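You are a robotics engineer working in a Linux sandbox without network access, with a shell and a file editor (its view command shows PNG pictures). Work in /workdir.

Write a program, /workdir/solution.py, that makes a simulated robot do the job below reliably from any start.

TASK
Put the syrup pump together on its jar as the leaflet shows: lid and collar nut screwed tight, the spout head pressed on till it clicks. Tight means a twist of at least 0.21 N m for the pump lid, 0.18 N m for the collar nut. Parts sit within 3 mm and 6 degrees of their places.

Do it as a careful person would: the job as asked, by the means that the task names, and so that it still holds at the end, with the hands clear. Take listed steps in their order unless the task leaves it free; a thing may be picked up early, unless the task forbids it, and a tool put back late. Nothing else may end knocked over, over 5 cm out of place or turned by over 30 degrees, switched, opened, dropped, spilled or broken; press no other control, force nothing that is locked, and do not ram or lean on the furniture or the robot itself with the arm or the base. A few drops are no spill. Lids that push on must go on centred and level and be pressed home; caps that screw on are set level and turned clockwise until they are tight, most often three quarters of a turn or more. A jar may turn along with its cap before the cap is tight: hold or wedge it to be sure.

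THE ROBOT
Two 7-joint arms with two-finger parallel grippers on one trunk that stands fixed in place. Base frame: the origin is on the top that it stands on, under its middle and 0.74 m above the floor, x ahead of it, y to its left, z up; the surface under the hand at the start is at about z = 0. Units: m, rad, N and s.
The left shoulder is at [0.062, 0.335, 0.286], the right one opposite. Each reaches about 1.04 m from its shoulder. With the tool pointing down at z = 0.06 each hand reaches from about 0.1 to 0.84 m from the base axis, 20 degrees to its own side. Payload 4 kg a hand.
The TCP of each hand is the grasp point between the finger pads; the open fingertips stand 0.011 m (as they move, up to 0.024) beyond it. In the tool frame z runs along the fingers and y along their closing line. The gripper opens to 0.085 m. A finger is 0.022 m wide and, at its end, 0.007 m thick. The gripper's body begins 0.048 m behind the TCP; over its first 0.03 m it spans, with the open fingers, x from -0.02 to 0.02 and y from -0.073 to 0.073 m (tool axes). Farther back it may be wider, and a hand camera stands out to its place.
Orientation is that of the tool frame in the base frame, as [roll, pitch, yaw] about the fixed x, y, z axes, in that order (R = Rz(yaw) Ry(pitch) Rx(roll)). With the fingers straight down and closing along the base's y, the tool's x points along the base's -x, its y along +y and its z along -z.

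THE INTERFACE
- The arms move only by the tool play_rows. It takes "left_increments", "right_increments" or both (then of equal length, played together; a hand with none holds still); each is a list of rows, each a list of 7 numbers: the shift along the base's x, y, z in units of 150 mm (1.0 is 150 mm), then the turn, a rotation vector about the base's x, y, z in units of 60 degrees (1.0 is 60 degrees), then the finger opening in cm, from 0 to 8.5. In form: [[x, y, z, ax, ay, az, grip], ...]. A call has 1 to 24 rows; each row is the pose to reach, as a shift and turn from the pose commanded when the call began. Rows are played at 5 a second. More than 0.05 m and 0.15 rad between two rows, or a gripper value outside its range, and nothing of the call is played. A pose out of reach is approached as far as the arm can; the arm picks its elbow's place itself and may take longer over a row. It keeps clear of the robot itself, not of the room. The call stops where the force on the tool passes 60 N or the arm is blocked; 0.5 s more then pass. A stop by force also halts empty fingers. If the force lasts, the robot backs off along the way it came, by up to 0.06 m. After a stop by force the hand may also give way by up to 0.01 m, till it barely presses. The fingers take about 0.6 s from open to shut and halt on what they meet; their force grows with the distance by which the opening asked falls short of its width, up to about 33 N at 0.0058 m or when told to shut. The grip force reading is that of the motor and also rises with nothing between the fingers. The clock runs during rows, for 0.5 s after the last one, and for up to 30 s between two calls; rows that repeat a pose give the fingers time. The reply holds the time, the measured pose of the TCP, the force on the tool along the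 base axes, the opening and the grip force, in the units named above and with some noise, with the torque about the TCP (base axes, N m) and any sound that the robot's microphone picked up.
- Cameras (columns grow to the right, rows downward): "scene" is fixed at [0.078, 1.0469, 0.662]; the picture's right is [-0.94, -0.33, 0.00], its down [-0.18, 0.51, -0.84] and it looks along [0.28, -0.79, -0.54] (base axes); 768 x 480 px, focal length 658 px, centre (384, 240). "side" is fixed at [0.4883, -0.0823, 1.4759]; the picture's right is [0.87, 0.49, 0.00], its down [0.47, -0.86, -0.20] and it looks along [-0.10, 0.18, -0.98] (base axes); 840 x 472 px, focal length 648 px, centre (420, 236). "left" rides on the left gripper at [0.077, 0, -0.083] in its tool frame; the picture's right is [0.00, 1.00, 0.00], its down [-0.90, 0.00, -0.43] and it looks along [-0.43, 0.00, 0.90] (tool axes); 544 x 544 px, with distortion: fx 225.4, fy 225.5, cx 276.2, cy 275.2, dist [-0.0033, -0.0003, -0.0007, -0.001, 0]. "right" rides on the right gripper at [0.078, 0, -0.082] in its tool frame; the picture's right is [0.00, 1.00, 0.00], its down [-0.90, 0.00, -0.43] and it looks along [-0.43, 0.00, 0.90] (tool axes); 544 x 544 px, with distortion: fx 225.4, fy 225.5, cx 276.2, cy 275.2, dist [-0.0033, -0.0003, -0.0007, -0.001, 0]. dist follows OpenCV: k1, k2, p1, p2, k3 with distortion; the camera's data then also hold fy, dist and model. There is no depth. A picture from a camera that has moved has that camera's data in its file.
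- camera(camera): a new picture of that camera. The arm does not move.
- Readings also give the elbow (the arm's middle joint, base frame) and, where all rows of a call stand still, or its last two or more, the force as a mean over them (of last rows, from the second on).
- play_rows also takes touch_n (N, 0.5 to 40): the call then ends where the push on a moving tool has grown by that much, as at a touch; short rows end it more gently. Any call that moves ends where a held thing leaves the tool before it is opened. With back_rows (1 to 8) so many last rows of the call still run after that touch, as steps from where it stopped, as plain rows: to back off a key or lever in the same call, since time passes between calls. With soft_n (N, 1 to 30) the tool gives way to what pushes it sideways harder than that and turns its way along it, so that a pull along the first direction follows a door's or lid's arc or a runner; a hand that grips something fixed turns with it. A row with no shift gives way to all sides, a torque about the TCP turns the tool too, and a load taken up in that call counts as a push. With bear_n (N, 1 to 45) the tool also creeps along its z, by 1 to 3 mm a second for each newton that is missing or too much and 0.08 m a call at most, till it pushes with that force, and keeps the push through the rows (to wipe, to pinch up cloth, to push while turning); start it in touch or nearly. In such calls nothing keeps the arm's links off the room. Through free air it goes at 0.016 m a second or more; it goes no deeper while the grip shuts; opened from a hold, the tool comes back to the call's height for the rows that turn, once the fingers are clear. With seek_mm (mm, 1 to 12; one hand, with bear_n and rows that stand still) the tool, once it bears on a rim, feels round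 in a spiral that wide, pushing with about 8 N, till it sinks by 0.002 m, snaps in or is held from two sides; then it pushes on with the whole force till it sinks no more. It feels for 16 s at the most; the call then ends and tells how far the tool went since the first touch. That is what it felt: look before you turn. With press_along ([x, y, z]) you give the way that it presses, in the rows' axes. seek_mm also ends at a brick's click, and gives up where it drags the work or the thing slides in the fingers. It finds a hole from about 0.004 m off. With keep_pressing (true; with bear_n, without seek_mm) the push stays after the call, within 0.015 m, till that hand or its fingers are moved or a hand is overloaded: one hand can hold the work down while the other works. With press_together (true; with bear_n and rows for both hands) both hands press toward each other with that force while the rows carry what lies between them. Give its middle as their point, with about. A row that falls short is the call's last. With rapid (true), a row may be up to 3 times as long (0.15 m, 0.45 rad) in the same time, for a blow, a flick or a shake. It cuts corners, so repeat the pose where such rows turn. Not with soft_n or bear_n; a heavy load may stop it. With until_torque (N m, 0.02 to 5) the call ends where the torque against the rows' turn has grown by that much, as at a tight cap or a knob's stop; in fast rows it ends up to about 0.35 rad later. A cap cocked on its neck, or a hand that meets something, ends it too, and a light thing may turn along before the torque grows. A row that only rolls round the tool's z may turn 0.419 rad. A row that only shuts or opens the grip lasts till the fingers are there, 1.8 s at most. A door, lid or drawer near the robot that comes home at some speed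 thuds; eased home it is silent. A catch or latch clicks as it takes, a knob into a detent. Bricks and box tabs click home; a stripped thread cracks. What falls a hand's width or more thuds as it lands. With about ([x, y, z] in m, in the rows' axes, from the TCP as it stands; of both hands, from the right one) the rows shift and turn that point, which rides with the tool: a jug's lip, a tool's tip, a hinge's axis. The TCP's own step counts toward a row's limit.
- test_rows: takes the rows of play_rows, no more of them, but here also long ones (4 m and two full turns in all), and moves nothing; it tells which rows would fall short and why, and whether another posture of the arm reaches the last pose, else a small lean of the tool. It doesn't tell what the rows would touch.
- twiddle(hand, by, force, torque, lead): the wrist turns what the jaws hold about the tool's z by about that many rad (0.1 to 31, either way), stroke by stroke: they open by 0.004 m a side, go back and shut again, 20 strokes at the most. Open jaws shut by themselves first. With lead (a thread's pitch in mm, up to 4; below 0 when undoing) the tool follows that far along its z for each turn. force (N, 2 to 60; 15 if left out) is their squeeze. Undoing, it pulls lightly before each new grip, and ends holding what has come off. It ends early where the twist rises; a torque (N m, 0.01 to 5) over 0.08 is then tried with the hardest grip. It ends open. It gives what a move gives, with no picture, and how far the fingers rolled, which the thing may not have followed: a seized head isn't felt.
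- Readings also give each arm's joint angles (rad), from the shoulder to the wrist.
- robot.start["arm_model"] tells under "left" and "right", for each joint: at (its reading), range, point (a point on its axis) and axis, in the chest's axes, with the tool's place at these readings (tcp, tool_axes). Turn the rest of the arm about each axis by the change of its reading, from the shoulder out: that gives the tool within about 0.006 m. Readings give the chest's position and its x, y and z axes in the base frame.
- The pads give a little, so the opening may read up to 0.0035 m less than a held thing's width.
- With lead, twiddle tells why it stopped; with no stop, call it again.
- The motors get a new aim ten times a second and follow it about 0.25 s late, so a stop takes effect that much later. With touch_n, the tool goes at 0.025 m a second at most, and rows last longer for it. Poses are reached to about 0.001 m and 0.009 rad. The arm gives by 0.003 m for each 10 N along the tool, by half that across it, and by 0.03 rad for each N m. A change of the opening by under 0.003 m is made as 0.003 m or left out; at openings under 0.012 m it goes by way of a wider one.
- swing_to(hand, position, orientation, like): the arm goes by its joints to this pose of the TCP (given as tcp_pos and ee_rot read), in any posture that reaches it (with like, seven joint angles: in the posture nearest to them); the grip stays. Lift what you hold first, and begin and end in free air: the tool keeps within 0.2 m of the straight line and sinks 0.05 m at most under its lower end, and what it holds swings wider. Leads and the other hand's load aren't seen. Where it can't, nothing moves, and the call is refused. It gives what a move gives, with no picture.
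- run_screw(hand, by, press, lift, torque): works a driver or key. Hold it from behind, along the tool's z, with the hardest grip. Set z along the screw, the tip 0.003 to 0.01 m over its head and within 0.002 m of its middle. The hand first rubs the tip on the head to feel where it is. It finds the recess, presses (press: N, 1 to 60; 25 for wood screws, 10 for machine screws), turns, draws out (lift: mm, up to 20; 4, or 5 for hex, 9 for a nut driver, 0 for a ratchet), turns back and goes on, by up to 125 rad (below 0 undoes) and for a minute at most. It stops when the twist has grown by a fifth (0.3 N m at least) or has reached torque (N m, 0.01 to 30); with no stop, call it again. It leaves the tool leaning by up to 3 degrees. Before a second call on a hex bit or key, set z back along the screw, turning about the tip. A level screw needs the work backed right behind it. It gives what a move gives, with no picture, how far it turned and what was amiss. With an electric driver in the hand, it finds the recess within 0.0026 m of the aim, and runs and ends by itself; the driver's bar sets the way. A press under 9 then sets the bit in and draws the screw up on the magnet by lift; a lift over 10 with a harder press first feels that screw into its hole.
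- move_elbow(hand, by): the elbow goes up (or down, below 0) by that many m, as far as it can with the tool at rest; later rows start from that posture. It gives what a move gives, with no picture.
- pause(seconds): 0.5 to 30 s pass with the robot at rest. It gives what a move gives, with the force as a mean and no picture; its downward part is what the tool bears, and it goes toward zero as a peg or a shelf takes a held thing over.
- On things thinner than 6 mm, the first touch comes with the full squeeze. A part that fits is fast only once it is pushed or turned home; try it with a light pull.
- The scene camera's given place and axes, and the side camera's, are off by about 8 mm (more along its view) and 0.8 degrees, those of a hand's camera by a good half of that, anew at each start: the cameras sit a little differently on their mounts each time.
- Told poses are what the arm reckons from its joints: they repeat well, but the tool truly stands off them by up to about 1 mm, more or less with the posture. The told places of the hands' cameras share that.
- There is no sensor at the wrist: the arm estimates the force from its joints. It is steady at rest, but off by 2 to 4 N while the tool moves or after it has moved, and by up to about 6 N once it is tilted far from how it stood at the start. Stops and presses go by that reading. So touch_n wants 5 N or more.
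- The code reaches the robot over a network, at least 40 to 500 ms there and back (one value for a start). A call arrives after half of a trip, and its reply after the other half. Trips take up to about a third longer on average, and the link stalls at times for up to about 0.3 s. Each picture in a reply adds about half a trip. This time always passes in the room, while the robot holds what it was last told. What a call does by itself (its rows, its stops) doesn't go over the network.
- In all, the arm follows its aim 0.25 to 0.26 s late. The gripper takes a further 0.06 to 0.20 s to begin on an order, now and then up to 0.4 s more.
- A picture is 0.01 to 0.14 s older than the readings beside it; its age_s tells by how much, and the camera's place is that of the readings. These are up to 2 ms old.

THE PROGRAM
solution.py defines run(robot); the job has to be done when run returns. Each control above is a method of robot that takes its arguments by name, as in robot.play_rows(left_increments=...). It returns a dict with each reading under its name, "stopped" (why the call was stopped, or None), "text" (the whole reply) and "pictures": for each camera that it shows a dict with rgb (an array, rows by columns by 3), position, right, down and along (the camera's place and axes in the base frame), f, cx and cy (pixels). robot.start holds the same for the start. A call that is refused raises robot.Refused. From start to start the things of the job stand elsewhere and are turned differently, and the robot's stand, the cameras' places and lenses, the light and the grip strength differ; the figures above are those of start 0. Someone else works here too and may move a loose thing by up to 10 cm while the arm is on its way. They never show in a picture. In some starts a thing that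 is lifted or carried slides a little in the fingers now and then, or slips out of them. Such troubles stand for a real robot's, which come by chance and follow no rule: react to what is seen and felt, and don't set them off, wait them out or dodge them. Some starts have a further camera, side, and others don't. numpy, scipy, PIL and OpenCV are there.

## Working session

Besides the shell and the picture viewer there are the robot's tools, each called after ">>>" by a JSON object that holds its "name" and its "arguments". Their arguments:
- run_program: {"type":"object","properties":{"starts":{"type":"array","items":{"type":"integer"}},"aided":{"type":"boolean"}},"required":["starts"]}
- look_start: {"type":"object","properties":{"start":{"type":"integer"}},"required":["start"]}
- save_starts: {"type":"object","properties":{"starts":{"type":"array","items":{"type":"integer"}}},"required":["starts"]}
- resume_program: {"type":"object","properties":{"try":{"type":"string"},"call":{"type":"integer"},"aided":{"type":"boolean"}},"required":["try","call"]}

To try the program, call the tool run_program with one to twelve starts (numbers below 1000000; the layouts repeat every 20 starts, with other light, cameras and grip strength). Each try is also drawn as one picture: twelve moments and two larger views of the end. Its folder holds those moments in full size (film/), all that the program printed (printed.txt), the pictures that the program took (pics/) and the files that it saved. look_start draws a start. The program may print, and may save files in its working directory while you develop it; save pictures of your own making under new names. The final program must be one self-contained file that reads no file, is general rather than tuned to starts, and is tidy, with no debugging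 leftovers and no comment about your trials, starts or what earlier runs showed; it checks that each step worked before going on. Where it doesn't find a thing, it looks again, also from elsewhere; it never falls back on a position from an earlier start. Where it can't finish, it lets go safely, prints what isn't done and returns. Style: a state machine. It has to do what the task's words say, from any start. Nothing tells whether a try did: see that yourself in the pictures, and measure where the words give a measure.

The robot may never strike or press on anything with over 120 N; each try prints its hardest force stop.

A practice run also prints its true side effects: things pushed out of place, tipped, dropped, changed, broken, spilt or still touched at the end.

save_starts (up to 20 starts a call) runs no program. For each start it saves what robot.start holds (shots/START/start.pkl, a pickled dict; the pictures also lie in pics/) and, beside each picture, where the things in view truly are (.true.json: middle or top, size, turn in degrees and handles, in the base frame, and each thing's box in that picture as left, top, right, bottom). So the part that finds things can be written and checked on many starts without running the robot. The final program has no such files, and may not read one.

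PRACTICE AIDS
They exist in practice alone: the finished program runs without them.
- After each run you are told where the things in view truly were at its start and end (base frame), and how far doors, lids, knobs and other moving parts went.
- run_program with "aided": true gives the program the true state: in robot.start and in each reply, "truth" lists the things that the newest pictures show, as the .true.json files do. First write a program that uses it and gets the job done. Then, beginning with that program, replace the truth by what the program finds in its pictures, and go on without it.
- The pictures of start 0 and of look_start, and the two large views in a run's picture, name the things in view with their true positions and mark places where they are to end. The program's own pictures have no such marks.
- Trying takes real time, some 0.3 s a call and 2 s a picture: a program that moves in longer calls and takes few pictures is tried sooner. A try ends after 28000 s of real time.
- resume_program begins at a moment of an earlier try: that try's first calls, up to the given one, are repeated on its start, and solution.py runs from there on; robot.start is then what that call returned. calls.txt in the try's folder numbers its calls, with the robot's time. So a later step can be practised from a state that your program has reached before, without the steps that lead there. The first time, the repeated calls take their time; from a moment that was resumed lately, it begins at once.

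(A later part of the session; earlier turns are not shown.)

>>> {"name": "run_program", "arguments": {"starts": [112,113,114,115,116,117,118,119,120,121,122,123], "aided": false}}

```text
start 112: the program ran to its end; ended at 590 s after 338 calls; force stops 0; side effects: none; picture: runs/017_start112/film.png
truly, at the start (base frame, m): syrup jar middle [0.448, -0.124, 0.058], turned 80.0 degrees; pump barrel middle [0.257, -0.122, 0.016], turned -2.0 degrees; valve ball middle [0.247, -0.03, 0.015], turned 36.0 degrees; pump spring middle [0.392, 0.19, 0.023], turned -53.0 degrees; pump plunger middle [0.225, -0.08, 0.054], turned -144.0 degrees; guide bush middle [0.621, -0.039, 0.013], turned -103.0 degrees; portion ring middle [0.517, 0.127, 0.008], turned 164.0 degrees; pump lid middle [0.736, -0.102, 0.022], turned 69.0 degrees; collar nut middle [0.421, 0.04, 0.014], turned -56.0 degrees; spout head middle [0.549, 0.219, 0.013], turned 13.0 degrees; leaflet middle [0.623, -0.339, 0.133], turned -177.0 degrees; drain rack middle [0.245, -0.065, 0.027], turned -144.0 degrees
truly, at the end (base frame, m): syrup jar middle [0.448, -0.124, 0.058], turned 80.0 degrees; pump barrel middle [0.448, -0.123, 0.088], turned -34.0 degrees; valve ball middle [0.448, -0.123, 0.091], turned 86.0 degrees; pump spring middle [0.447, -0.123, 0.109], turned -26.0 degrees; pump plunger middle [0.448, -0.123, 0.177], turned -153.0 degrees; guide bush middle [0.448, -0.123, 0.162], turned -77.0 degrees; portion ring middle [0.448, -0.123, 0.182], turned 165.0 degrees; pump lid middle [0.448, -0.124, 0.127], turned -124.0 degrees; collar nut middle [0.448, -0.124, 0.15], turned -71.0 degrees; spout head middle [0.453, -0.091, 0.223], turned 80.0 degrees
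the pump is put together

start 113: the program ran to its end; ended at 656 s after 327 calls; force stops 0; side effects: none; picture: runs/017_start113/film.png
truly, at the start (base frame, m): syrup jar middle [0.531, 0.027, 0.058], turned 167.0 degrees; pump barrel middle [0.376, -0.184, 0.014], turned -140.0 degrees; valve ball middle [0.24, -0.05, 0.007], turned 110.0 degrees; pump spring middle [0.317, 0.079, 0.023], turned -89.0 degrees; pump plunger middle [0.176, -0.153, 0.054], turned -170.0 degrees; guide bush middle [0.442, -0.187, 0.013], turned -39.0 degrees; portion ring middle [0.37, 0.022, 0.008], turned -17.0 degrees; pump lid middle [0.745, -0.063, 0.022], turned 95.0 degrees; collar nut middle [0.474, -0.106, 0.014], turned -17.0 degrees; spout head middle [0.674, 0.14, 0.013], turned -97.0 degrees; drain rack middle [0.201, -0.149, 0.027], turned -170.0 degrees
truly, at the end (base frame, m): syrup jar middle [0.531, 0.027, 0.058], turned 168.0 degrees; pump barrel middle [0.531, 0.027, 0.088], turned -119.0 degrees; pump spring middle [0.53, 0.028, 0.109], turned -119.0 degrees; pump plunger middle [0.531, 0.028, 0.177], turned 131.0 degrees; guide bush middle [0.531, 0.028, 0.162], turned -67.0 degrees; portion ring middle [0.531, 0.027, 0.182], turned -50.0 degrees; pump lid middle [0.531, 0.027, 0.127], turned -46.0 degrees; collar nut middle [0.531, 0.027, 0.15], turned -35.0 degrees; spout head middle [0.499, 0.034, 0.224], turned 168.0 degrees
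the pump is put together

start 114: the program ran to its end; ended at 558 s after 299 calls; force stops 0; side effects: none; picture: runs/017_start114/film.png
truly, at the start (base frame, m): syrup jar middle [0.171, 0.081, 0.058], turned 98.0 degrees; pump barrel middle [0.482, -0.011, 0.014], turned -170.0 degrees; valve ball middle [0.192, -0.025, 0.007], turned -128.0 degrees; pump spring middle [0.201, -0.107, 0.023], turned -161.0 degrees; pump plunger middle [0.451, -0.096, 0.054], turned -57.0 degrees; guide bush middle [0.273, -0.215, 0.013], turned 63.0 degrees; portion ring middle [0.44, -0.241, 0.008], turned 176.0 degrees; pump lid middle [0.337, 0.393, 0.022], turned 157.0 degrees; collar nut middle [0.205, 0.235, 0.014], turned 26.0 degrees; spout head middle [0.295, 0.18, 0.013], turned 101.0 degrees; drain rack middle [0.438, -0.074, 0.027], turned -57.0 degrees; leaflet middle [0.636, 0.44, 0.133], turned -92.0 degrees
truly, at the end (base frame, m): syrup jar middle [0.171, 0.081, 0.058], turned 97.0 degrees; pump barrel middle [0.171, 0.08, 0.088], turned -99.0 degrees; pump spring middle [0.171, 0.08, 0.109], turned -137.0 degrees; pump plunger middle [0.171, 0.08, 0.177], turned -30.0 degrees; guide bush middle [0.171, 0.08, 0.162], turned 62.0 degrees; portion ring middle [0.171, 0.08, 0.182], turned 116.0 degrees; pump lid middle [0.171, 0.081, 0.127], turned -59.0 degrees; collar nut middle [0.171, 0.081, 0.15], turned 36.0 degrees; spout head middle [0.168, 0.112, 0.224], turned 95.0 degrees
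the pump is put together

start 115: the program ran to its end; ended at 591 s after 346 calls; force stops 0; side effects: none; picture: runs/017_start115/film.png
truly, at the start (base frame, m): syrup jar middle [0.265, 0.141, 0.058], turned 114.0 degrees; pump barrel middle [0.275, -0.241, 0.014], turned -91.0 degrees; valve ball middle [0.239, -0.18, 0.007], turned 149.0 degrees; pump spring middle [0.254, 0.005, 0.023], turned 11.0 degrees; pump plunger middle [0.347, -0.146, 0.054], turned -91.0 degrees; guide bush middle [0.425, 0.015, 0.013], turned 78.0 degrees; portion ring middle [0.21, -0.059, 0.008], turned -70.0 degrees; pump lid middle [0.319, 0.351, 0.022], turned -107.0 degrees; collar nut middle [0.114, 0.129, 0.014], turned 116.0 degrees; spout head middle [0.177, 0.345, 0.013], turned 32.0 degrees; leaflet middle [0.546, 0.347, 0.133], turned -87.0 degrees; drain rack middle [0.348, -0.121, 0.027], turned -91.0 degrees
truly, at the end (base frame, m): syrup jar middle [0.265, 0.141, 0.058], turned 114.0 degrees; pump barrel middle [0.264, 0.141, 0.088], turned -153.0 degrees; valve ball middle [0.264, 0.141, 0.091], turned 129.0 degrees; pump spring middle [0.264, 0.14, 0.109], turned -3.0 degrees; pump plunger middle [0.264, 0.14, 0.177], turned -51.0 degrees; guide bush middle [0.264, 0.14, 0.162], turned 47.0 degrees; portion ring middle [0.264, 0.14, 0.182], turned -70.0 degrees; pump lid middle [0.265, 0.141, 0.127], turned 74.0 degrees; collar nut middle [0.265, 0.141, 0.15], turned 96.0 degrees; spout head middle [0.251, 0.17, 0.223], turned 114.0 degrees
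the pump is put together

start 116: the program ran to its end; ended at 565 s after 320 calls; force stops 0; side effects: none; picture: runs/017_start116/film.png
truly, at the start (base frame, m): syrup jar middle [0.371, 0.016, 0.058], turned -86.0 degrees; pump barrel middle [0.473, -0.094, 0.014], turned -161.0 degrees; valve ball middle [0.368, -0.153, 0.007], turned 32.0 degrees; pump spring middle [0.203, -0.202, 0.023], turned 77.0 degrees; pump plunger middle [0.419, -0.251, 0.054], turned -86.0 degrees; guide bush middle [0.176, 0.05, 0.013], turned 151.0 degrees; portion ring middle [0.503, -0.01, 0.008], turned -14.0 degrees; pump lid middle [0.335, 0.231, 0.022], turned 112.0 degrees; collar nut middle [0.227, -0.083, 0.014], turned 43.0 degrees; spout head middle [0.195, 0.419, 0.013], turned 76.0 degrees; drain rack middle [0.417, -0.226, 0.027], turned -86.0 degrees; leaflet middle [0.64, 0.304, 0.133], turned -86.0 degrees
truly, at the end (base frame, m): syrup jar middle [0.372, 0.016, 0.058], turned -86.0 degrees; pump barrel middle [0.372, 0.016, 0.088], turned -46.0 degrees; valve ball middle [0.372, 0.016, 0.091], turned 88.0 degrees; pump spring middle [0.371, 0.017, 0.109], turned 22.0 degrees; pump plunger middle [0.371, 0.016, 0.177], turned -75.0 degrees; guide bush middle [0.372, 0.016, 0.162], turned -150.0 degrees; portion ring middle [0.372, 0.016, 0.182], turned -15.0 degrees; pump lid middle [0.372, 0.016, 0.127], turned -54.0 degrees; collar nut middle [0.372, 0.016, 0.15], turned 64.0 degrees; spout head middle [0.372, -0.016, 0.222], turned -88.0 degrees
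the pump is put together

start 117: the program ran to its end; ended at 572 s after 328 calls; force stops 0; side effects: none; picture: runs/017_start117/film.png
truly, at the start (base frame, m): syrup jar middle [0.471, 0.139, 0.058], turned 170.0 degrees; pump barrel middle [0.327, 0.178, 0.014], turned -39.0 degrees; valve ball middle [0.473, -0.045, 0.007], turned 117.0 degrees; pump spring middle [0.153, -0.007, 0.023], turned -78.0 degrees; pump plunger middle [0.366, -0.094, 0.054], turned -92.0 degrees; guide bush middle [0.169, -0.082, 0.013], turned -132.0 degrees; portion ring middle [0.226, -0.177, 0.008], turned -40.0 degrees; pump lid middle [0.397, 0.359, 0.022], turned -95.0 degrees; collar nut middle [0.278, 0.318, 0.014], turned 55.0 degrees; spout head middle [0.091, 0.442, 0.013], turned 165.0 degrees; drain rack middle [0.367, -0.069, 0.027], turned -92.0 degrees; leaflet middle [0.615, 0.512, 0.133], turned -92.0 degrees
truly, at the end (base frame, m): syrup jar middle [0.471, 0.139, 0.058], turned 170.0 degrees; pump barrel middle [0.471, 0.139, 0.088], turned -39.0 degrees; valve ball middle [0.471, 0.139, 0.091], turned 118.0 degrees; pump spring middle [0.472, 0.14, 0.109], turned -69.0 degrees; pump plunger middle [0.471, 0.139, 0.177], turned -22.0 degrees; guide bush middle [0.471, 0.139, 0.162], turned -74.0 degrees; portion ring middle [0.471, 0.139, 0.182], turned 49.0 degrees; pump lid middle [0.471, 0.139, 0.127], turned 34.0 degrees; collar nut middle [0.471, 0.139, 0.15], turned 78.0 degrees; spout head middle [0.439, 0.144, 0.223], turned 171.0 degrees
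the pump is put together

start 118: the program ran to its end; ended at 698 s after 381 calls; force stops 0; side effects: none; picture: runs/017_start118/film.png
truly, at the start (base frame, m): syrup jar middle [0.372, 0.254, 0.058], turned -96.0 degrees; pump barrel middle [0.3, 0.072, 0.014], turned 151.0 degrees; valve ball middle [0.207, 0.108, 0.007], turned -166.0 degrees; pump spring middle [0.47, -0.113, 0.023], turned 27.0 degrees; pump plunger middle [0.276, -0.156, 0.054], turned -97.0 degrees; guide bush middle [0.414, -0.015, 0.013], turned 87.0 degrees; portion ring middle [0.217, 0.076, 0.008], turned -14.0 degrees; pump lid middle [0.367, 0.44, 0.022], turned 94.0 degrees; collar nut middle [0.176, 0.009, 0.014], turned -116.0 degrees; spout head middle [0.19, 0.355, 0.013], turned 30.0 degrees; leaflet middle [0.609, 0.334, 0.133], turned -103.0 degrees; drain rack middle [0.279, -0.131, 0.027], turned -97.0 degrees
truly, at the end (base frame, m): syrup jar middle [0.373, 0.254, 0.058], turned -96.0 degrees; pump barrel middle [0.373, 0.254, 0.088], turned 148.0 degrees; valve ball middle [0.373, 0.254, 0.091], turned -142.0 degrees; pump spring middle [0.373, 0.254, 0.109], turned 74.0 degrees; pump plunger middle [0.373, 0.255, 0.177], turned -67.0 degrees; guide bush middle [0.373, 0.254, 0.162], turned 148.0 degrees; portion ring middle [0.373, 0.254, 0.182], turned -5.0 degrees; pump lid middle [0.373, 0.254, 0.127], turned -77.0 degrees; collar nut middle [0.373, 0.254, 0.15], turned -156.0 degrees; spout head middle [0.37, 0.223, 0.224], turned -95.0 degrees; leaflet middle [0.609, 0.334, 0.133], turned -103.0 degrees
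align: a move ended early: stopped in row 9 (left hand): the held thing left the tool; the commanded pose is now the measured one
the pump is put together

start 119: the program ran to its end; ended at 655 s after 351 calls; force stops 0; side effects: none; picture: runs/017_start119/film.png
truly, at the start (base frame, m): syrup jar middle [0.291, 0.055, 0.058], turned 89.0 degrees; pump barrel middle [0.388, -0.062, 0.016], turned 171.0 degrees; valve ball middle [0.381, 0.043, 0.007], turned -34.0 degrees; pump spring middle [0.187, -0.032, 0.023], turned -119.0 degrees; pump plunger middle [0.35, -0.24, 0.054], turned -90.0 degrees; guide bush middle [0.135, -0.164, 0.013], turned 151.0 degrees; portion ring middle [0.547, -0.103, 0.008], turned -63.0 degrees; pump lid middle [0.293, 0.239, 0.022], turned 72.0 degrees; collar nut middle [0.133, 0.062, 0.014], turned 140.0 degrees; spout head middle [0.028, 0.222, 0.013], turned -149.0 degrees; leaflet middle [0.576, 0.237, 0.133], turned -80.0 degrees; drain rack middle [0.35, -0.215, 0.027], turned -90.0 degrees
truly, at the end (base frame, m): syrup jar middle [0.291, 0.055, 0.058], turned 89.0 degrees; pump barrel middle [0.291, 0.055, 0.088], turned 114.0 degrees; pump spring middle [0.29, 0.054, 0.109], turned -101.0 degrees; pump plunger middle [0.291, 0.055, 0.177], turned -91.0 degrees; guide bush middle [0.291, 0.055, 0.162], turned 71.0 degrees; portion ring middle [0.291, 0.055, 0.182], turned -95.0 degrees; pump lid middle [0.291, 0.055, 0.127], turned -104.0 degrees; collar nut middle [0.291, 0.055, 0.15], turned -161.0 degrees; spout head middle [0.291, 0.087, 0.224], turned 90.0 degrees
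approach: the guide bush is not where it was
the pump is put together

start 120: the program ran to its end; ended at 572 s after 318 calls; force stops 0; side effects: none; picture: runs/017_start120/film.png
truly, at the start (base frame, m): syrup jar middle [0.421, 0.135, 0.058], turned -1.0 degrees; pump barrel middle [0.252, -0.164, 0.022], turned 13.0 degrees; valve ball middle [0.213, 0.24, 0.007], turned -9.0 degrees; pump spring middle [0.541, -0.06, 0.023], turned -37.0 degrees; pump plunger middle [0.301, -0.089, 0.054], turned -106.0 degrees; guide bush middle [0.357, 0.237, 0.013], turned 88.0 degrees; portion ring middle [0.303, 0.306, 0.008], turned -176.0 degrees; pump lid middle [0.446, 0.49, 0.022], turned -153.0 degrees; collar nut middle [0.231, 0.319, 0.014], turned -176.0 degrees; spout head middle [0.175, 0.153, 0.013], turned -60.0 degrees; leaflet middle [0.645, 0.49, 0.133], turned -91.0 degrees; drain rack middle [0.308, -0.065, 0.027], turned -106.0 degrees
truly, at the end (base frame, m): syrup jar middle [0.421, 0.135, 0.058], turned -1.0 degrees; pump barrel middle [0.422, 0.134, 0.088], turned -137.0 degrees; valve ball middle [0.422, 0.134, 0.091], turned 150.0 degrees; pump spring middle [0.422, 0.134, 0.109], turned 21.0 degrees; pump plunger middle [0.422, 0.135, 0.177], turned -134.0 degrees; guide bush middle [0.422, 0.134, 0.162], turned 44.0 degrees; portion ring middle [0.422, 0.134, 0.182], turned -146.0 degrees; pump lid middle [0.421, 0.135, 0.127], turned -63.0 degrees; collar nut middle [0.421, 0.135, 0.15], turned 100.0 degrees; spout head middle [0.454, 0.134, 0.224], turned -1.0 degrees
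the pump is put together

start 121: the program ran to its end; ended at 748 s after 390 calls; force stops 0; side effects: none; picture: runs/017_start121/film.png
truly, at the start (base frame, m): syrup jar middle [0.413, 0.131, 0.058], turned -116.0 degrees; pump barrel middle [0.251, -0.233, 0.016], turned 153.0 degrees; valve ball middle [0.172, 0.053, 0.007], turned 145.0 degrees; pump spring middle [0.269, 0.054, 0.023], turned -42.0 degrees; pump plunger middle [0.255, -0.145, 0.054], turned 155.0 degrees; guide bush middle [0.116, -0.2, 0.013], turned -56.0 degrees; portion ring middle [0.296, 0.003, 0.008], turned -2.0 degrees; pump lid middle [0.619, 0.045, 0.022], turned -53.0 degrees; collar nut middle [0.681, -0.132, 0.014], turned 79.0 degrees; spout head middle [0.799, 0.02, 0.013], turned 101.0 degrees; drain rack middle [0.277, -0.156, 0.027], turned 155.0 degrees; leaflet middle [0.665, -0.336, 0.133], turned 172.0 degrees
truly, at the end (base frame, m): syrup jar middle [0.413, 0.129, 0.058], turned -116.0 degrees; pump barrel middle [0.413, 0.13, 0.088], turned -170.0 degrees; valve ball middle [0.413, 0.13, 0.091], turned -5.0 degrees; pump spring middle [0.413, 0.13, 0.109], turned -61.0 degrees; pump plunger middle [0.413, 0.13, 0.177], turned 81.0 degrees; guide bush middle [0.413, 0.13, 0.162], turned -177.0 degrees; portion ring middle [0.413, 0.13, 0.182], turned -1.0 degrees; pump lid middle [0.413, 0.129, 0.127], turned 91.0 degrees; collar nut middle [0.413, 0.129, 0.15], turned 137.0 degrees; spout head middle [0.399, 0.101, 0.223], turned -115.0 degrees
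align: a move ended early: stopped in row 12 (left hand): the held thing left the tool; the commanded pose is now the measured one
the pump is put together

start 122: the program ran to its end; ended at 1166 s after 601 calls; force stops 0; side effects: none; picture: runs/017_start122/film.png
truly, at the start (base frame, m): syrup jar middle [0.484, 0.009, 0.058], turned -173.0 degrees; pump barrel middle [0.374, -0.157, 0.014], turned 127.0 degrees; valve ball middle [0.589, -0.192, 0.007], turned -43.0 degrees; pump spring middle [0.42, -0.2, 0.023], turned 19.0 degrees; pump plunger middle [0.216, -0.148, 0.054], turned -172.0 degrees; guide bush middle [0.081, 0.048, 0.013], turned 157.0 degrees; portion ring middle [0.308, -0.01, 0.008], turned 70.0 degrees; pump lid middle [0.725, -0.113, 0.022], turned -83.0 degrees; collar nut middle [0.593, 0.133, 0.014], turned -168.0 degrees; spout head middle [0.756, 0.004, 0.013], turned 1.0 degrees; leaflet middle [0.761, -0.334, 0.133], turned -176.0 degrees; drain rack middle [0.241, -0.144, 0.027], turned -172.0 degrees
truly, at the end (base frame, m): syrup jar middle [0.484, 0.009, 0.058], turned -173.0 degrees; pump barrel middle [0.485, 0.009, 0.088], turned 120.0 degrees; valve ball middle [0.485, 0.009, 0.091], turned 20.0 degrees; pump spring middle [0.485, 0.01, 0.109], turned 36.0 degrees; pump plunger middle [0.485, 0.009, 0.177], turned -78.0 degrees; guide bush middle [0.485, 0.009, 0.162], turned 150.0 degrees; portion ring middle [0.485, 0.009, 0.182], turned 24.0 degrees; pump lid middle [0.484, 0.009, 0.127], turned 137.0 degrees; collar nut middle [0.484, 0.009, 0.15], turned 157.0 degrees; spout head middle [0.453, 0.005, 0.224], turned -173.0 degrees
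approach: the guide bush is not where it was
approach: the guide bush is not where it was
approach: the guide bush is not where it was
approach: the guide bush is not where it was
approach: the guide bush is not where it was
grip: the fingers did not get hold of the guide bush
insert: the guide bush stands 83 mm high
insert: the guide bush stands 83 mm high
insert: the guide bush does not go into its place
the pump is put together

start 123: the program ran to its end; ended at 992 s after 479 calls; force stops 0; side effects: none; picture: runs/017_start123/film.png
truly, at the start (base frame, m): syrup jar middle [0.49, -0.107, 0.058], turned 8.0 degrees; pump barrel middle [0.174, -0.17, 0.014], turned -80.0 degrees; valve ball middle [0.056, -0.125, 0.007], turned -21.0 degrees; pump spring middle [0.48, 0.006, 0.023], turned -69.0 degrees; pump plunger middle [0.171, -0.016, 0.054], turned 160.0 degrees; guide bush middle [0.472, 0.126, 0.013], turned 81.0 degrees; portion ring middle [0.33, 0.127, 0.008], turned 128.0 degrees; pump lid middle [0.7, -0.103, 0.022], turned 31.0 degrees; collar nut middle [0.589, 0.195, 0.014], turned 30.0 degrees; spout head middle [0.83, -0.029, 0.013], turned -75.0 degrees; drain rack middle [0.195, -0.024, 0.027], turned 160.0 degrees
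truly, at the end (base frame, m): syrup jar middle [0.49, -0.106, 0.058], turned 8.0 degrees; pump barrel middle [0.49, -0.106, 0.088], turned -21.0 degrees; valve ball middle [0.49, -0.106, 0.091], turned 53.0 degrees; pump spring middle [0.49, -0.106, 0.109], turned -56.0 degrees; guide bush middle [0.489, -0.106, 0.162], turned 77.0 degrees; portion ring middle [0.49, -0.106, 0.182], turned 159.0 degrees; pump lid middle [0.49, -0.106, 0.127], turned -126.0 degrees; collar nut middle [0.49, -0.106, 0.15], turned -36.0 degrees; spout head middle [0.521, -0.102, 0.224], turned 7.0 degrees
align: a move ended early: stopped in row 12 (left hand): the held thing left the tool; the commanded pose is now the measured one
the pump is put together
```

View /workdir/runs/017_start122/film.png

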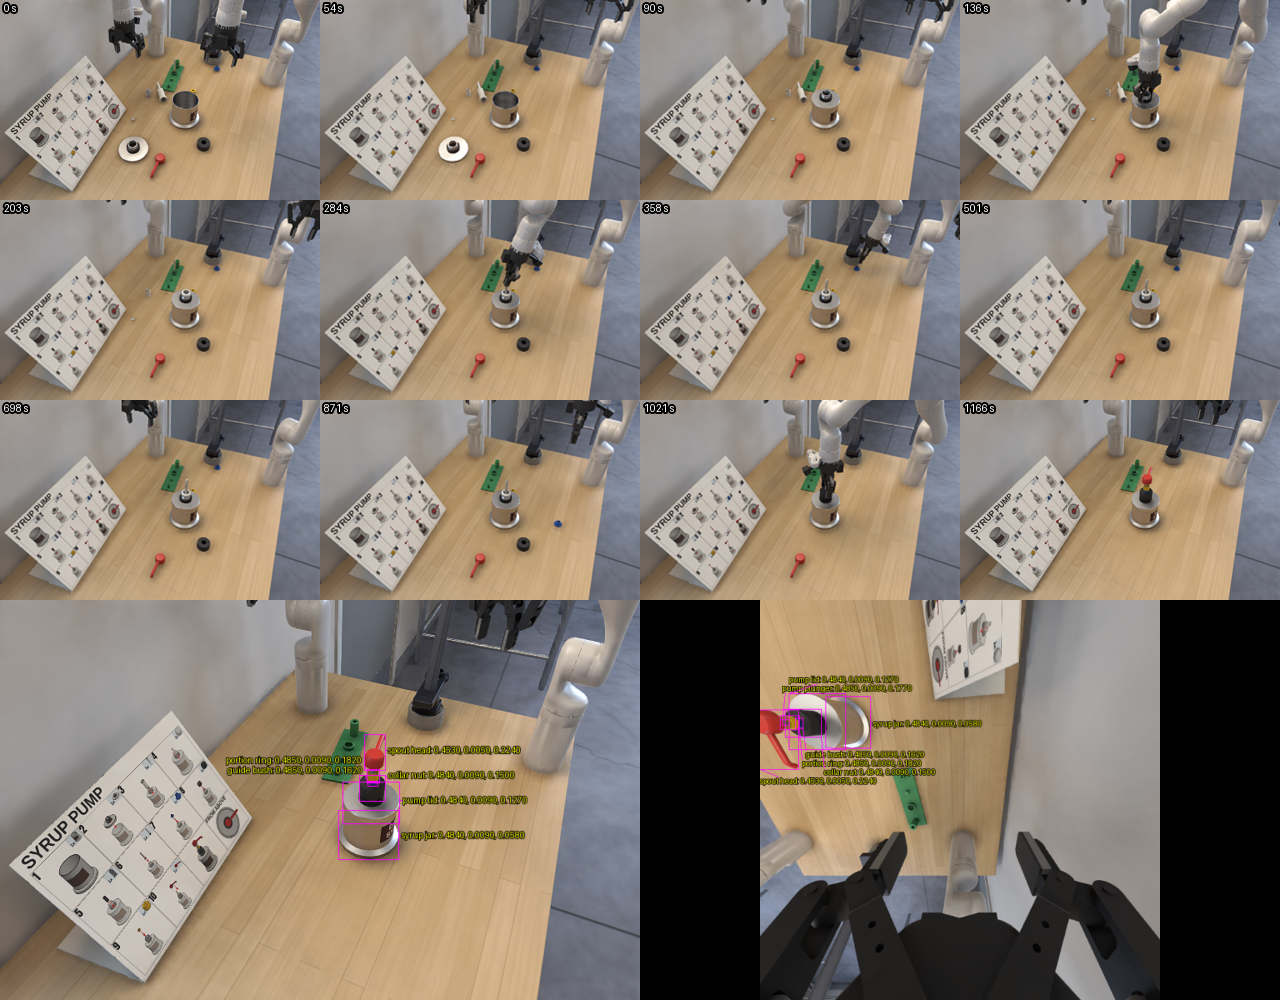

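View /workdir/runs/017_start123/film.png

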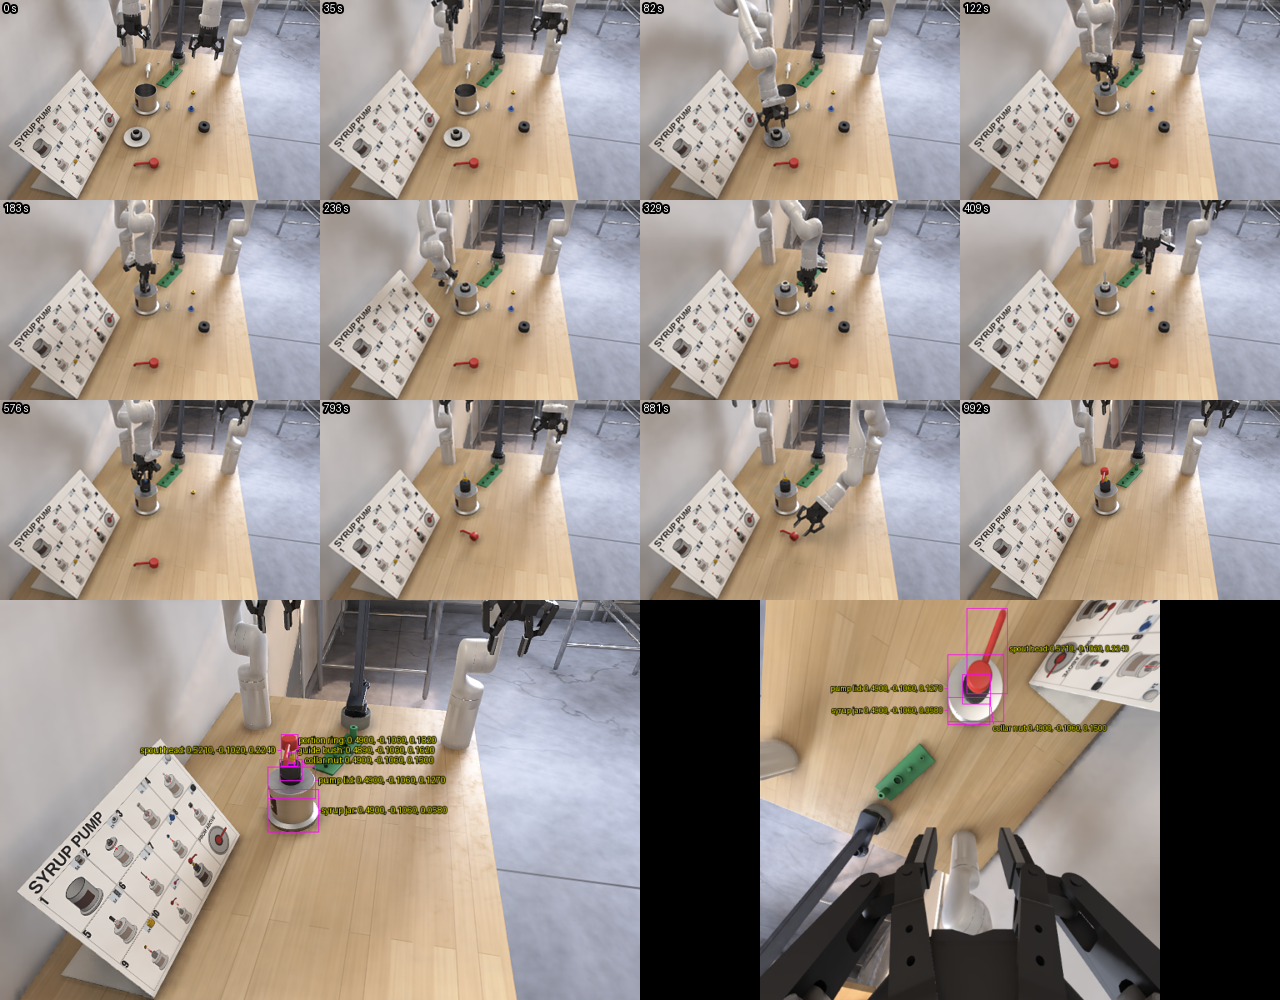

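```bash
cd /workdir; ls runs/017_start122 runs/017_start122/pics | head -30; ls runs/017_start122/pics | wc -l; sed -n 1,5p runs/017_start122/calls.txt | cut -c1-300; grep -n camera runs/017_start122/calls.txt | cut -c1-80 | tr '\n' ';'
```

```text
runs/017_start122:
calls.txt
film
film.png
pics
printed.txt
solution.py

runs/017_start122/pics:
000_left.json
000_left.png
000_right.json
000_right.png
000_scene.json
000_scene.png
000_side.json
000_side.png
003_right.json
003_right.png
007_right.json
007_right.png
011_right.json
011_right.png
014_right.json
014_right.png
018_left.json
018_left.png
022_left.json
022_left.png
025_left.json
260
1 1.9 s play_rows
2 2.8 s play_rows
3 3.0 s camera
4 6.3 s play_rows
5 7.2 s play_rows
3:3 3.0 s camera;6:6 7.4 s camera;9:9 11.9 s camera;12:12 16.3 s camera;15:15 19.8 s camera;18:18 24.3 s camera;21:21 28.6 s camera;24:24 33.0 s camera;28:28 60.5 s camera;31:31 63.9 s camera;38:38 73.8 s camera;41:41 76.9 s camera;48:48 84.4 s camera;52:52 95.1 s camera;55:55 97.5 s camera;82:82 162.5 s camera;85:85 167.1 s camera;88:88 170.0 s camera;95:95 180.6 s camera;98:98 183.6 s camera;106:106 196.5 s camera;110:110 208.4 s camera;113:113 210.8 s camera;120:120 220.6 s camera;128:128 228.9 s camera;132:132 239.3 s camera;135:135 241.9 s camera;142:142 251.1 s camera;150:150 260.6 s camera;154:154 267.5 s camera;157:157 270.4 s camera;164:164 279.9 s camera;171:171 288.4 s camera;174:174 294.4 s camera;178:178 302.1 s camera;182:182 311.6 s camera;185:185 316.0 s camera;188:188 320.4 s camera;193:193 330.7 s camera;196:196 335.1 s camera;199:199 339.4 s camera;202:202 343.9 s camera;206:206 359.1 s camera;211:211 369.2 s camera;215:215 378.6 s camera;218:218 383.0 s camera;221:221 387.4 s camera;226:226 397.7 s camera;229:229 402.0 s camera;232:232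 406.4 s camera;235:235 410.8 s camera;239:239 428.2 s camera;243:243 436.0 s camera;247:247 445.7 s camera;250:250 450.0 s camera;253:253 454.6 s camera;258:258 464.9 s camera;261:261 469.3 s camera;264:264 473.7 s camera;267:267 478.1 s camera;271:271 494.3 s camera;275:275 505.6 s camera;280:280 516.2 s camera;284:284 525.6 s camera;287:287 530.0 s camera;290:290 534.4 s camera;295:295 545.4 s camera;299:299 554.9 s camera;302:302 559.3 s camera;305:305 563.7 s camera;309:309 580.2 s camera;313:313 592.1 s camera;317:317 599.9 s camera;321:321 609.3 s camera;324:324 613.9 s camera;327:327 618.3 s camera;332:332 629.7 s camera;335:335 634.1 s camera;338:338 638.5 s camera;341:341 643.0 s camera;345:345 659.2 s camera;348:348 663.2 s camera;351:351 665.9 s camera;361:361 683.6 s camera;365:365 693.3 s camera;368:368 697.7 s camera;371:371 702.1 s camera;375:375 710.7 s camera;378:378 715.2 s camera;381:381 719.6 s camera;384:384 724.1 s camera;388:388 742.6 s camera;392:392 749.0 s camera;395:395 751.6 s camera;402:402 764.0 s camera;411:411 790.1 s camera;421:421 820.5 s camera;429:429 833.6 s camera;432:432 838.0 s camera;435:435 842.4 s camera;438:438 846.8 s camera;443:443 859.3 s camera;446:446 863.7 s camera;449:449 868.1 s camera;452:452 872.4 s camera;456:456 890.4 s camera;459:459 893.0 s camera;466:466 902.4 s camera;473:473 913.6 s camera;476:476 920.5 s camera;479:479 923.1 s camera;486:486 932.9 s camera;493:493 943.8 s camera;496:496 949.3 s camera;499:499 951.7 s camera;549:549 1073.5 s camera;553:553 1085.9 s camera;556:556 1088.3 s camera;563:563 1098.7 s camera;570:570 1108.7 s camera;573:573 1113.0 s camera;576:576 1119.8 s camera;580:580 1131.4 s camera;583:583 1134.3 s camera;590:590 1146.8 s camera;600:600 1161.0 s camera;
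```

```bash
cd /workdir; cat dev/show.py; cat runs/017_start122/pics/178_*.json | head -c 900; python3 - <<'EOF'
import glob,cv2,numpy as np
ims=[]
for n in (178,206,211,239,243,271,275,280,309,313,317,345,348,388,392,402,411,421,429,456):
    f=glob.glob(f'runs/017_start122/pics/{n:03d}_*.png')[0]; im=cv2.resize(cv2.imread(f),(380,380),interpolation=cv2.INTER_AREA)
    cv2.putText(im,f.split('/')[-1][:-4],(5,18),0,0.6,(0,255,255),2); ims.append(im)
cv2.imwrite('view/s.png',np.vstack([np.hstack(ims[i:i+5]) for i in range(0,20,5)]))
EOF
```

```text
import sys, pickle, numpy as np, cv2
def pics(run):
    L = pickle.load(open(f'/workdir/runs/{run}/log.pkl','rb')); out=[]; last=L[0]['reply']
    for e in L:
        r=e['reply']
        if 'clock' in r: last=r
        if e['call']=='camera':
            for k,p in r['pictures'].items(): out.append(dict(n=e['n'],tag=e['tag'],cam=k,pic=p,last=last,truth=r.get('truth'),world=e.get('world')))
    return out
def sheet(ims, cols, path):
    h=max(i.shape[0] for i in ims); w=max(i.shape[1] for i in ims); rows=-(-len(ims)//cols)
    S=np.zeros((rows*h,cols*w,3),np.uint8)
    for k,i in enumerate(ims): S[k//cols*h:k//cols*h+i.shape[0],k%cols*w:k%cols*w+i.shape[1]]=i
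    cv2.imwrite(path,S[...,::-1])
def label(im,t):
    im=np.ascontiguousarray(im).copy(); cv2.putText(im,t,(4,14),0,0.45,(0,0,0),3); cv2.putText(im,t,(4,14),0,0.45,(255,255,0),1); return im
if __name__=='__main__':
    P=pics(sys.argv[1])
    if len(sys.argv)==2:
        for i,p in enumerate(P): print(i,p['n'],p['tag'],p['cam'])
    else:
        idx=[int(a) for a in sys.argv[2].split(',')]
        sheet([label(P[i]['pic']['rgb'],f"{i} {P[i]['tag']} {P[i]['cam']}") for i in idx],int(sys.argv[3]) if len(sys.argv)>3 else 3,'/workdir/view/s.png')
{"position": [0.4798, 0.0066, 0.2715], "right": [0.4973, -0.8676, -0.0017], "down": [-0.782, -0.4491, 0.4321], "along": [-0.3757, -0.2135, -0.9018], "f": 225.4, "cx": 276.2, "cy": 275.2, "fy": 225.5, "dist": [-0.0033, -0.0003, -0.0007, -0.001, 0], "model": "radial", "age_s": 0.016}Traceback (most recent call last):
  File "<stdin>", line 4, in <module>
IndexError: list index out of range
```

View /workdir/view/s.png

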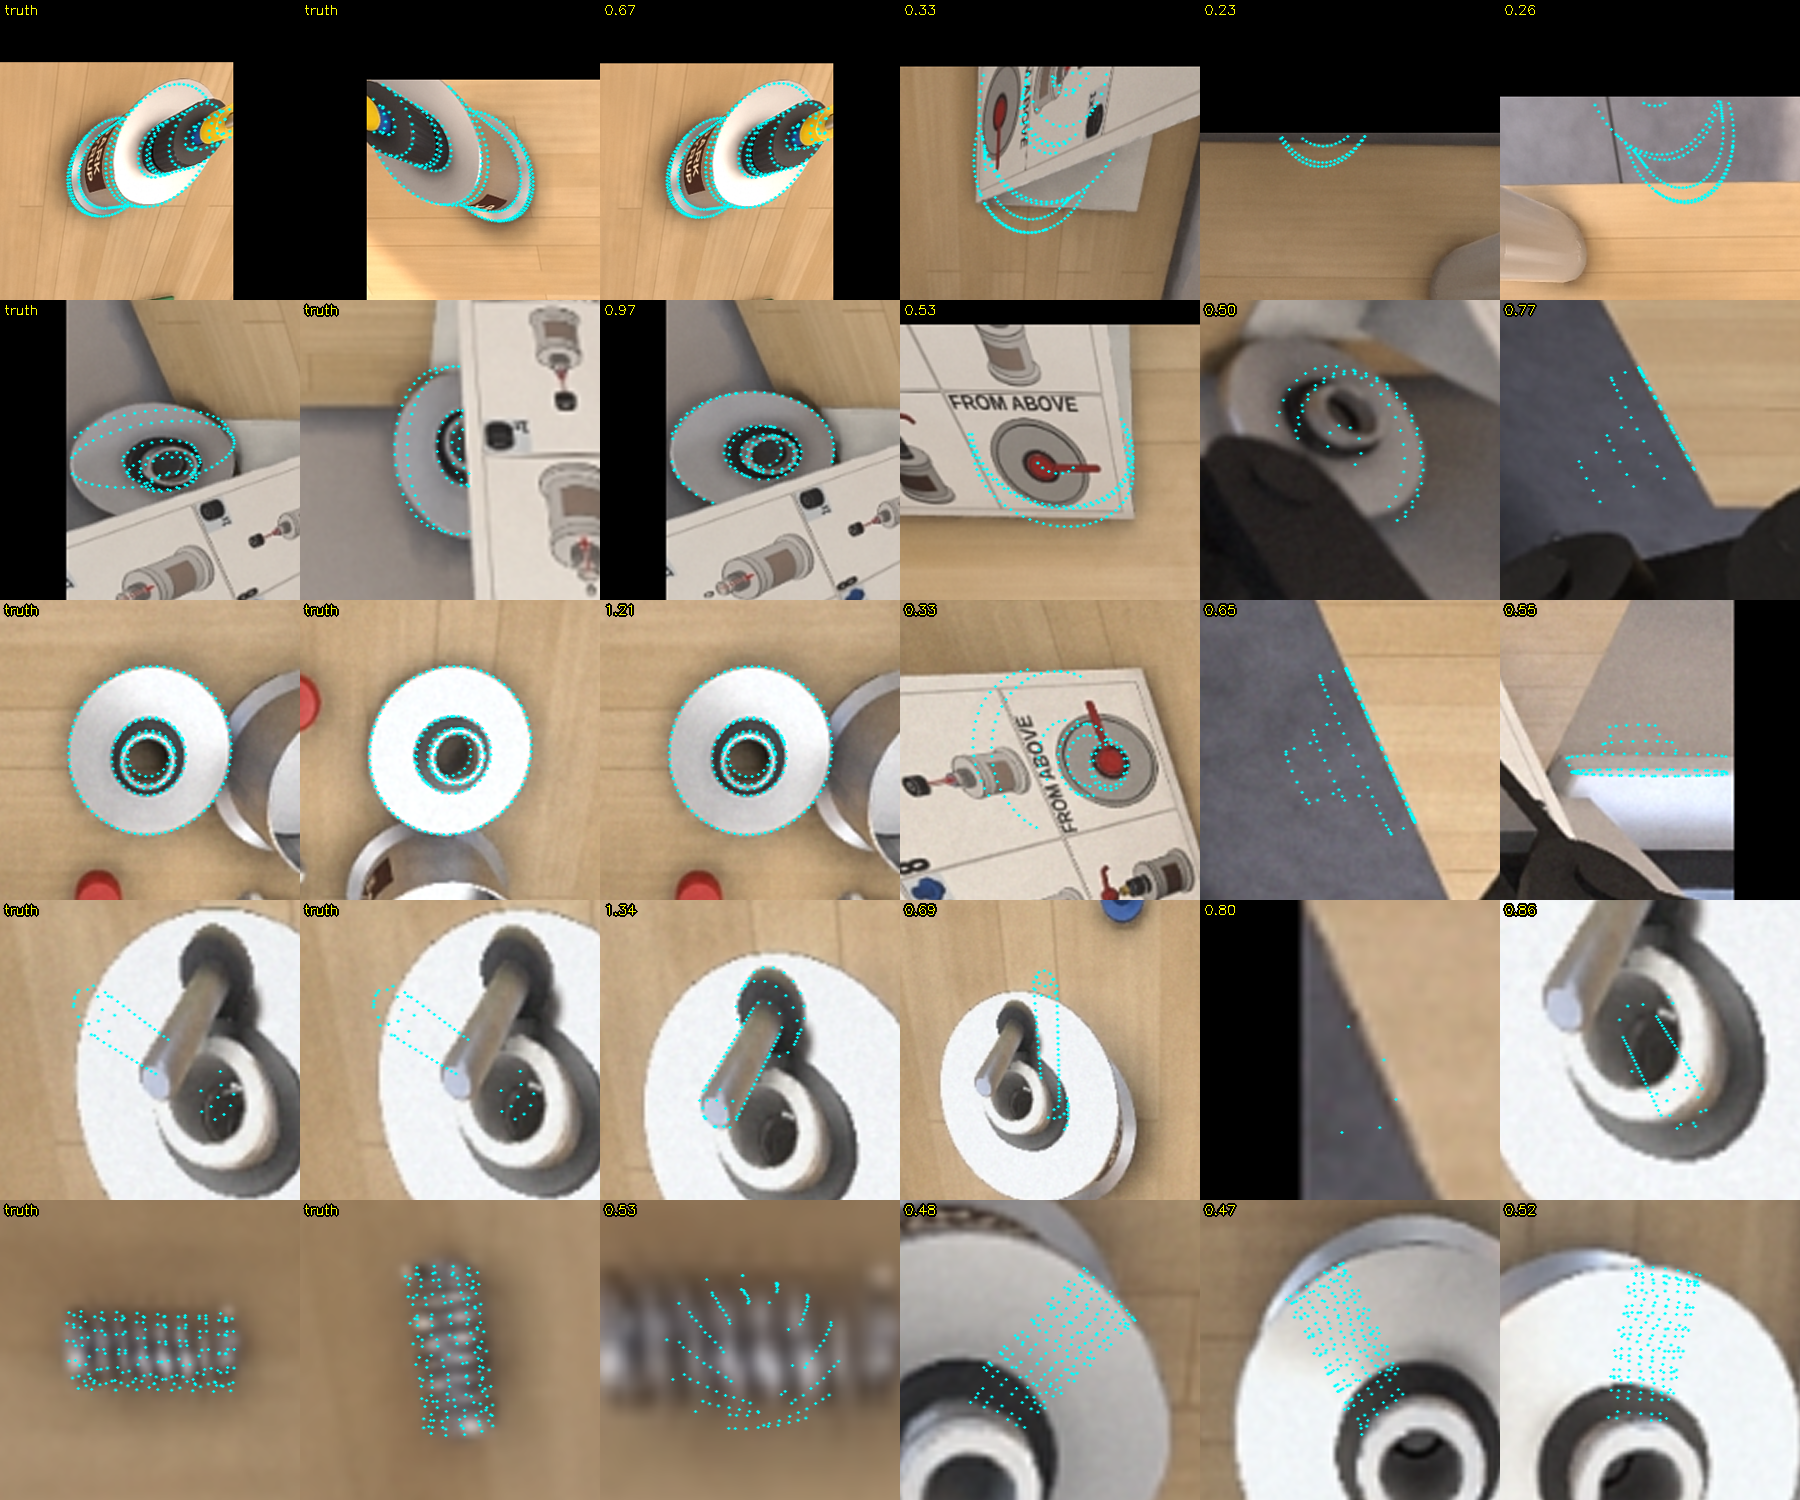

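```bash
cd /workdir; cat > dev/plain_pics.py <<'EOF'
import glob,cv2,numpy as np,sys,json
def plain(run):
    calls=[int(l.split()[0]) for l in open(f'/workdir/runs/{run}/calls.txt') if l.strip().endswith('camera')]
    fs=[f for f in sorted(glob.glob(f'/workdir/runs/{run}/pics/*.png')) if '/000_' not in f]
    assert len(calls)==len(fs),(len(calls),len(fs)); return dict(zip(calls,fs))
if __name__=='__main__':
    P=plain(sys.argv[1]); ims=[]; size=int(sys.argv[4]) if len(sys.argv)>4 else 380; c=int(sys.argv[3])
    for n in map(int,sys.argv[2].split(',')):
        im=cv2.resize(cv2.imread(P[n]),(size,size),interpolation=cv2.INTER_AREA)
        cv2.putText(im,f'{n} '+P[n].split('_')[-1][:-4],(5,18),0,0.6,(0,255,255),2); ims.append(im)
    ims+=[ims[0]*0]*(-len(ims)%c)
    cv2.imwrite('/workdir/view/s.png',np.vstack([np.hstack(ims[i:i+c]) for i in range(0,len(ims),c)]))
EOF
python3 dev/plain_pics.py 017_start122 178,206,211,239,243,271,275,280,309,313,317,345,348,351,388,392,395,402,411,421 5
```

```text
(no output)
```

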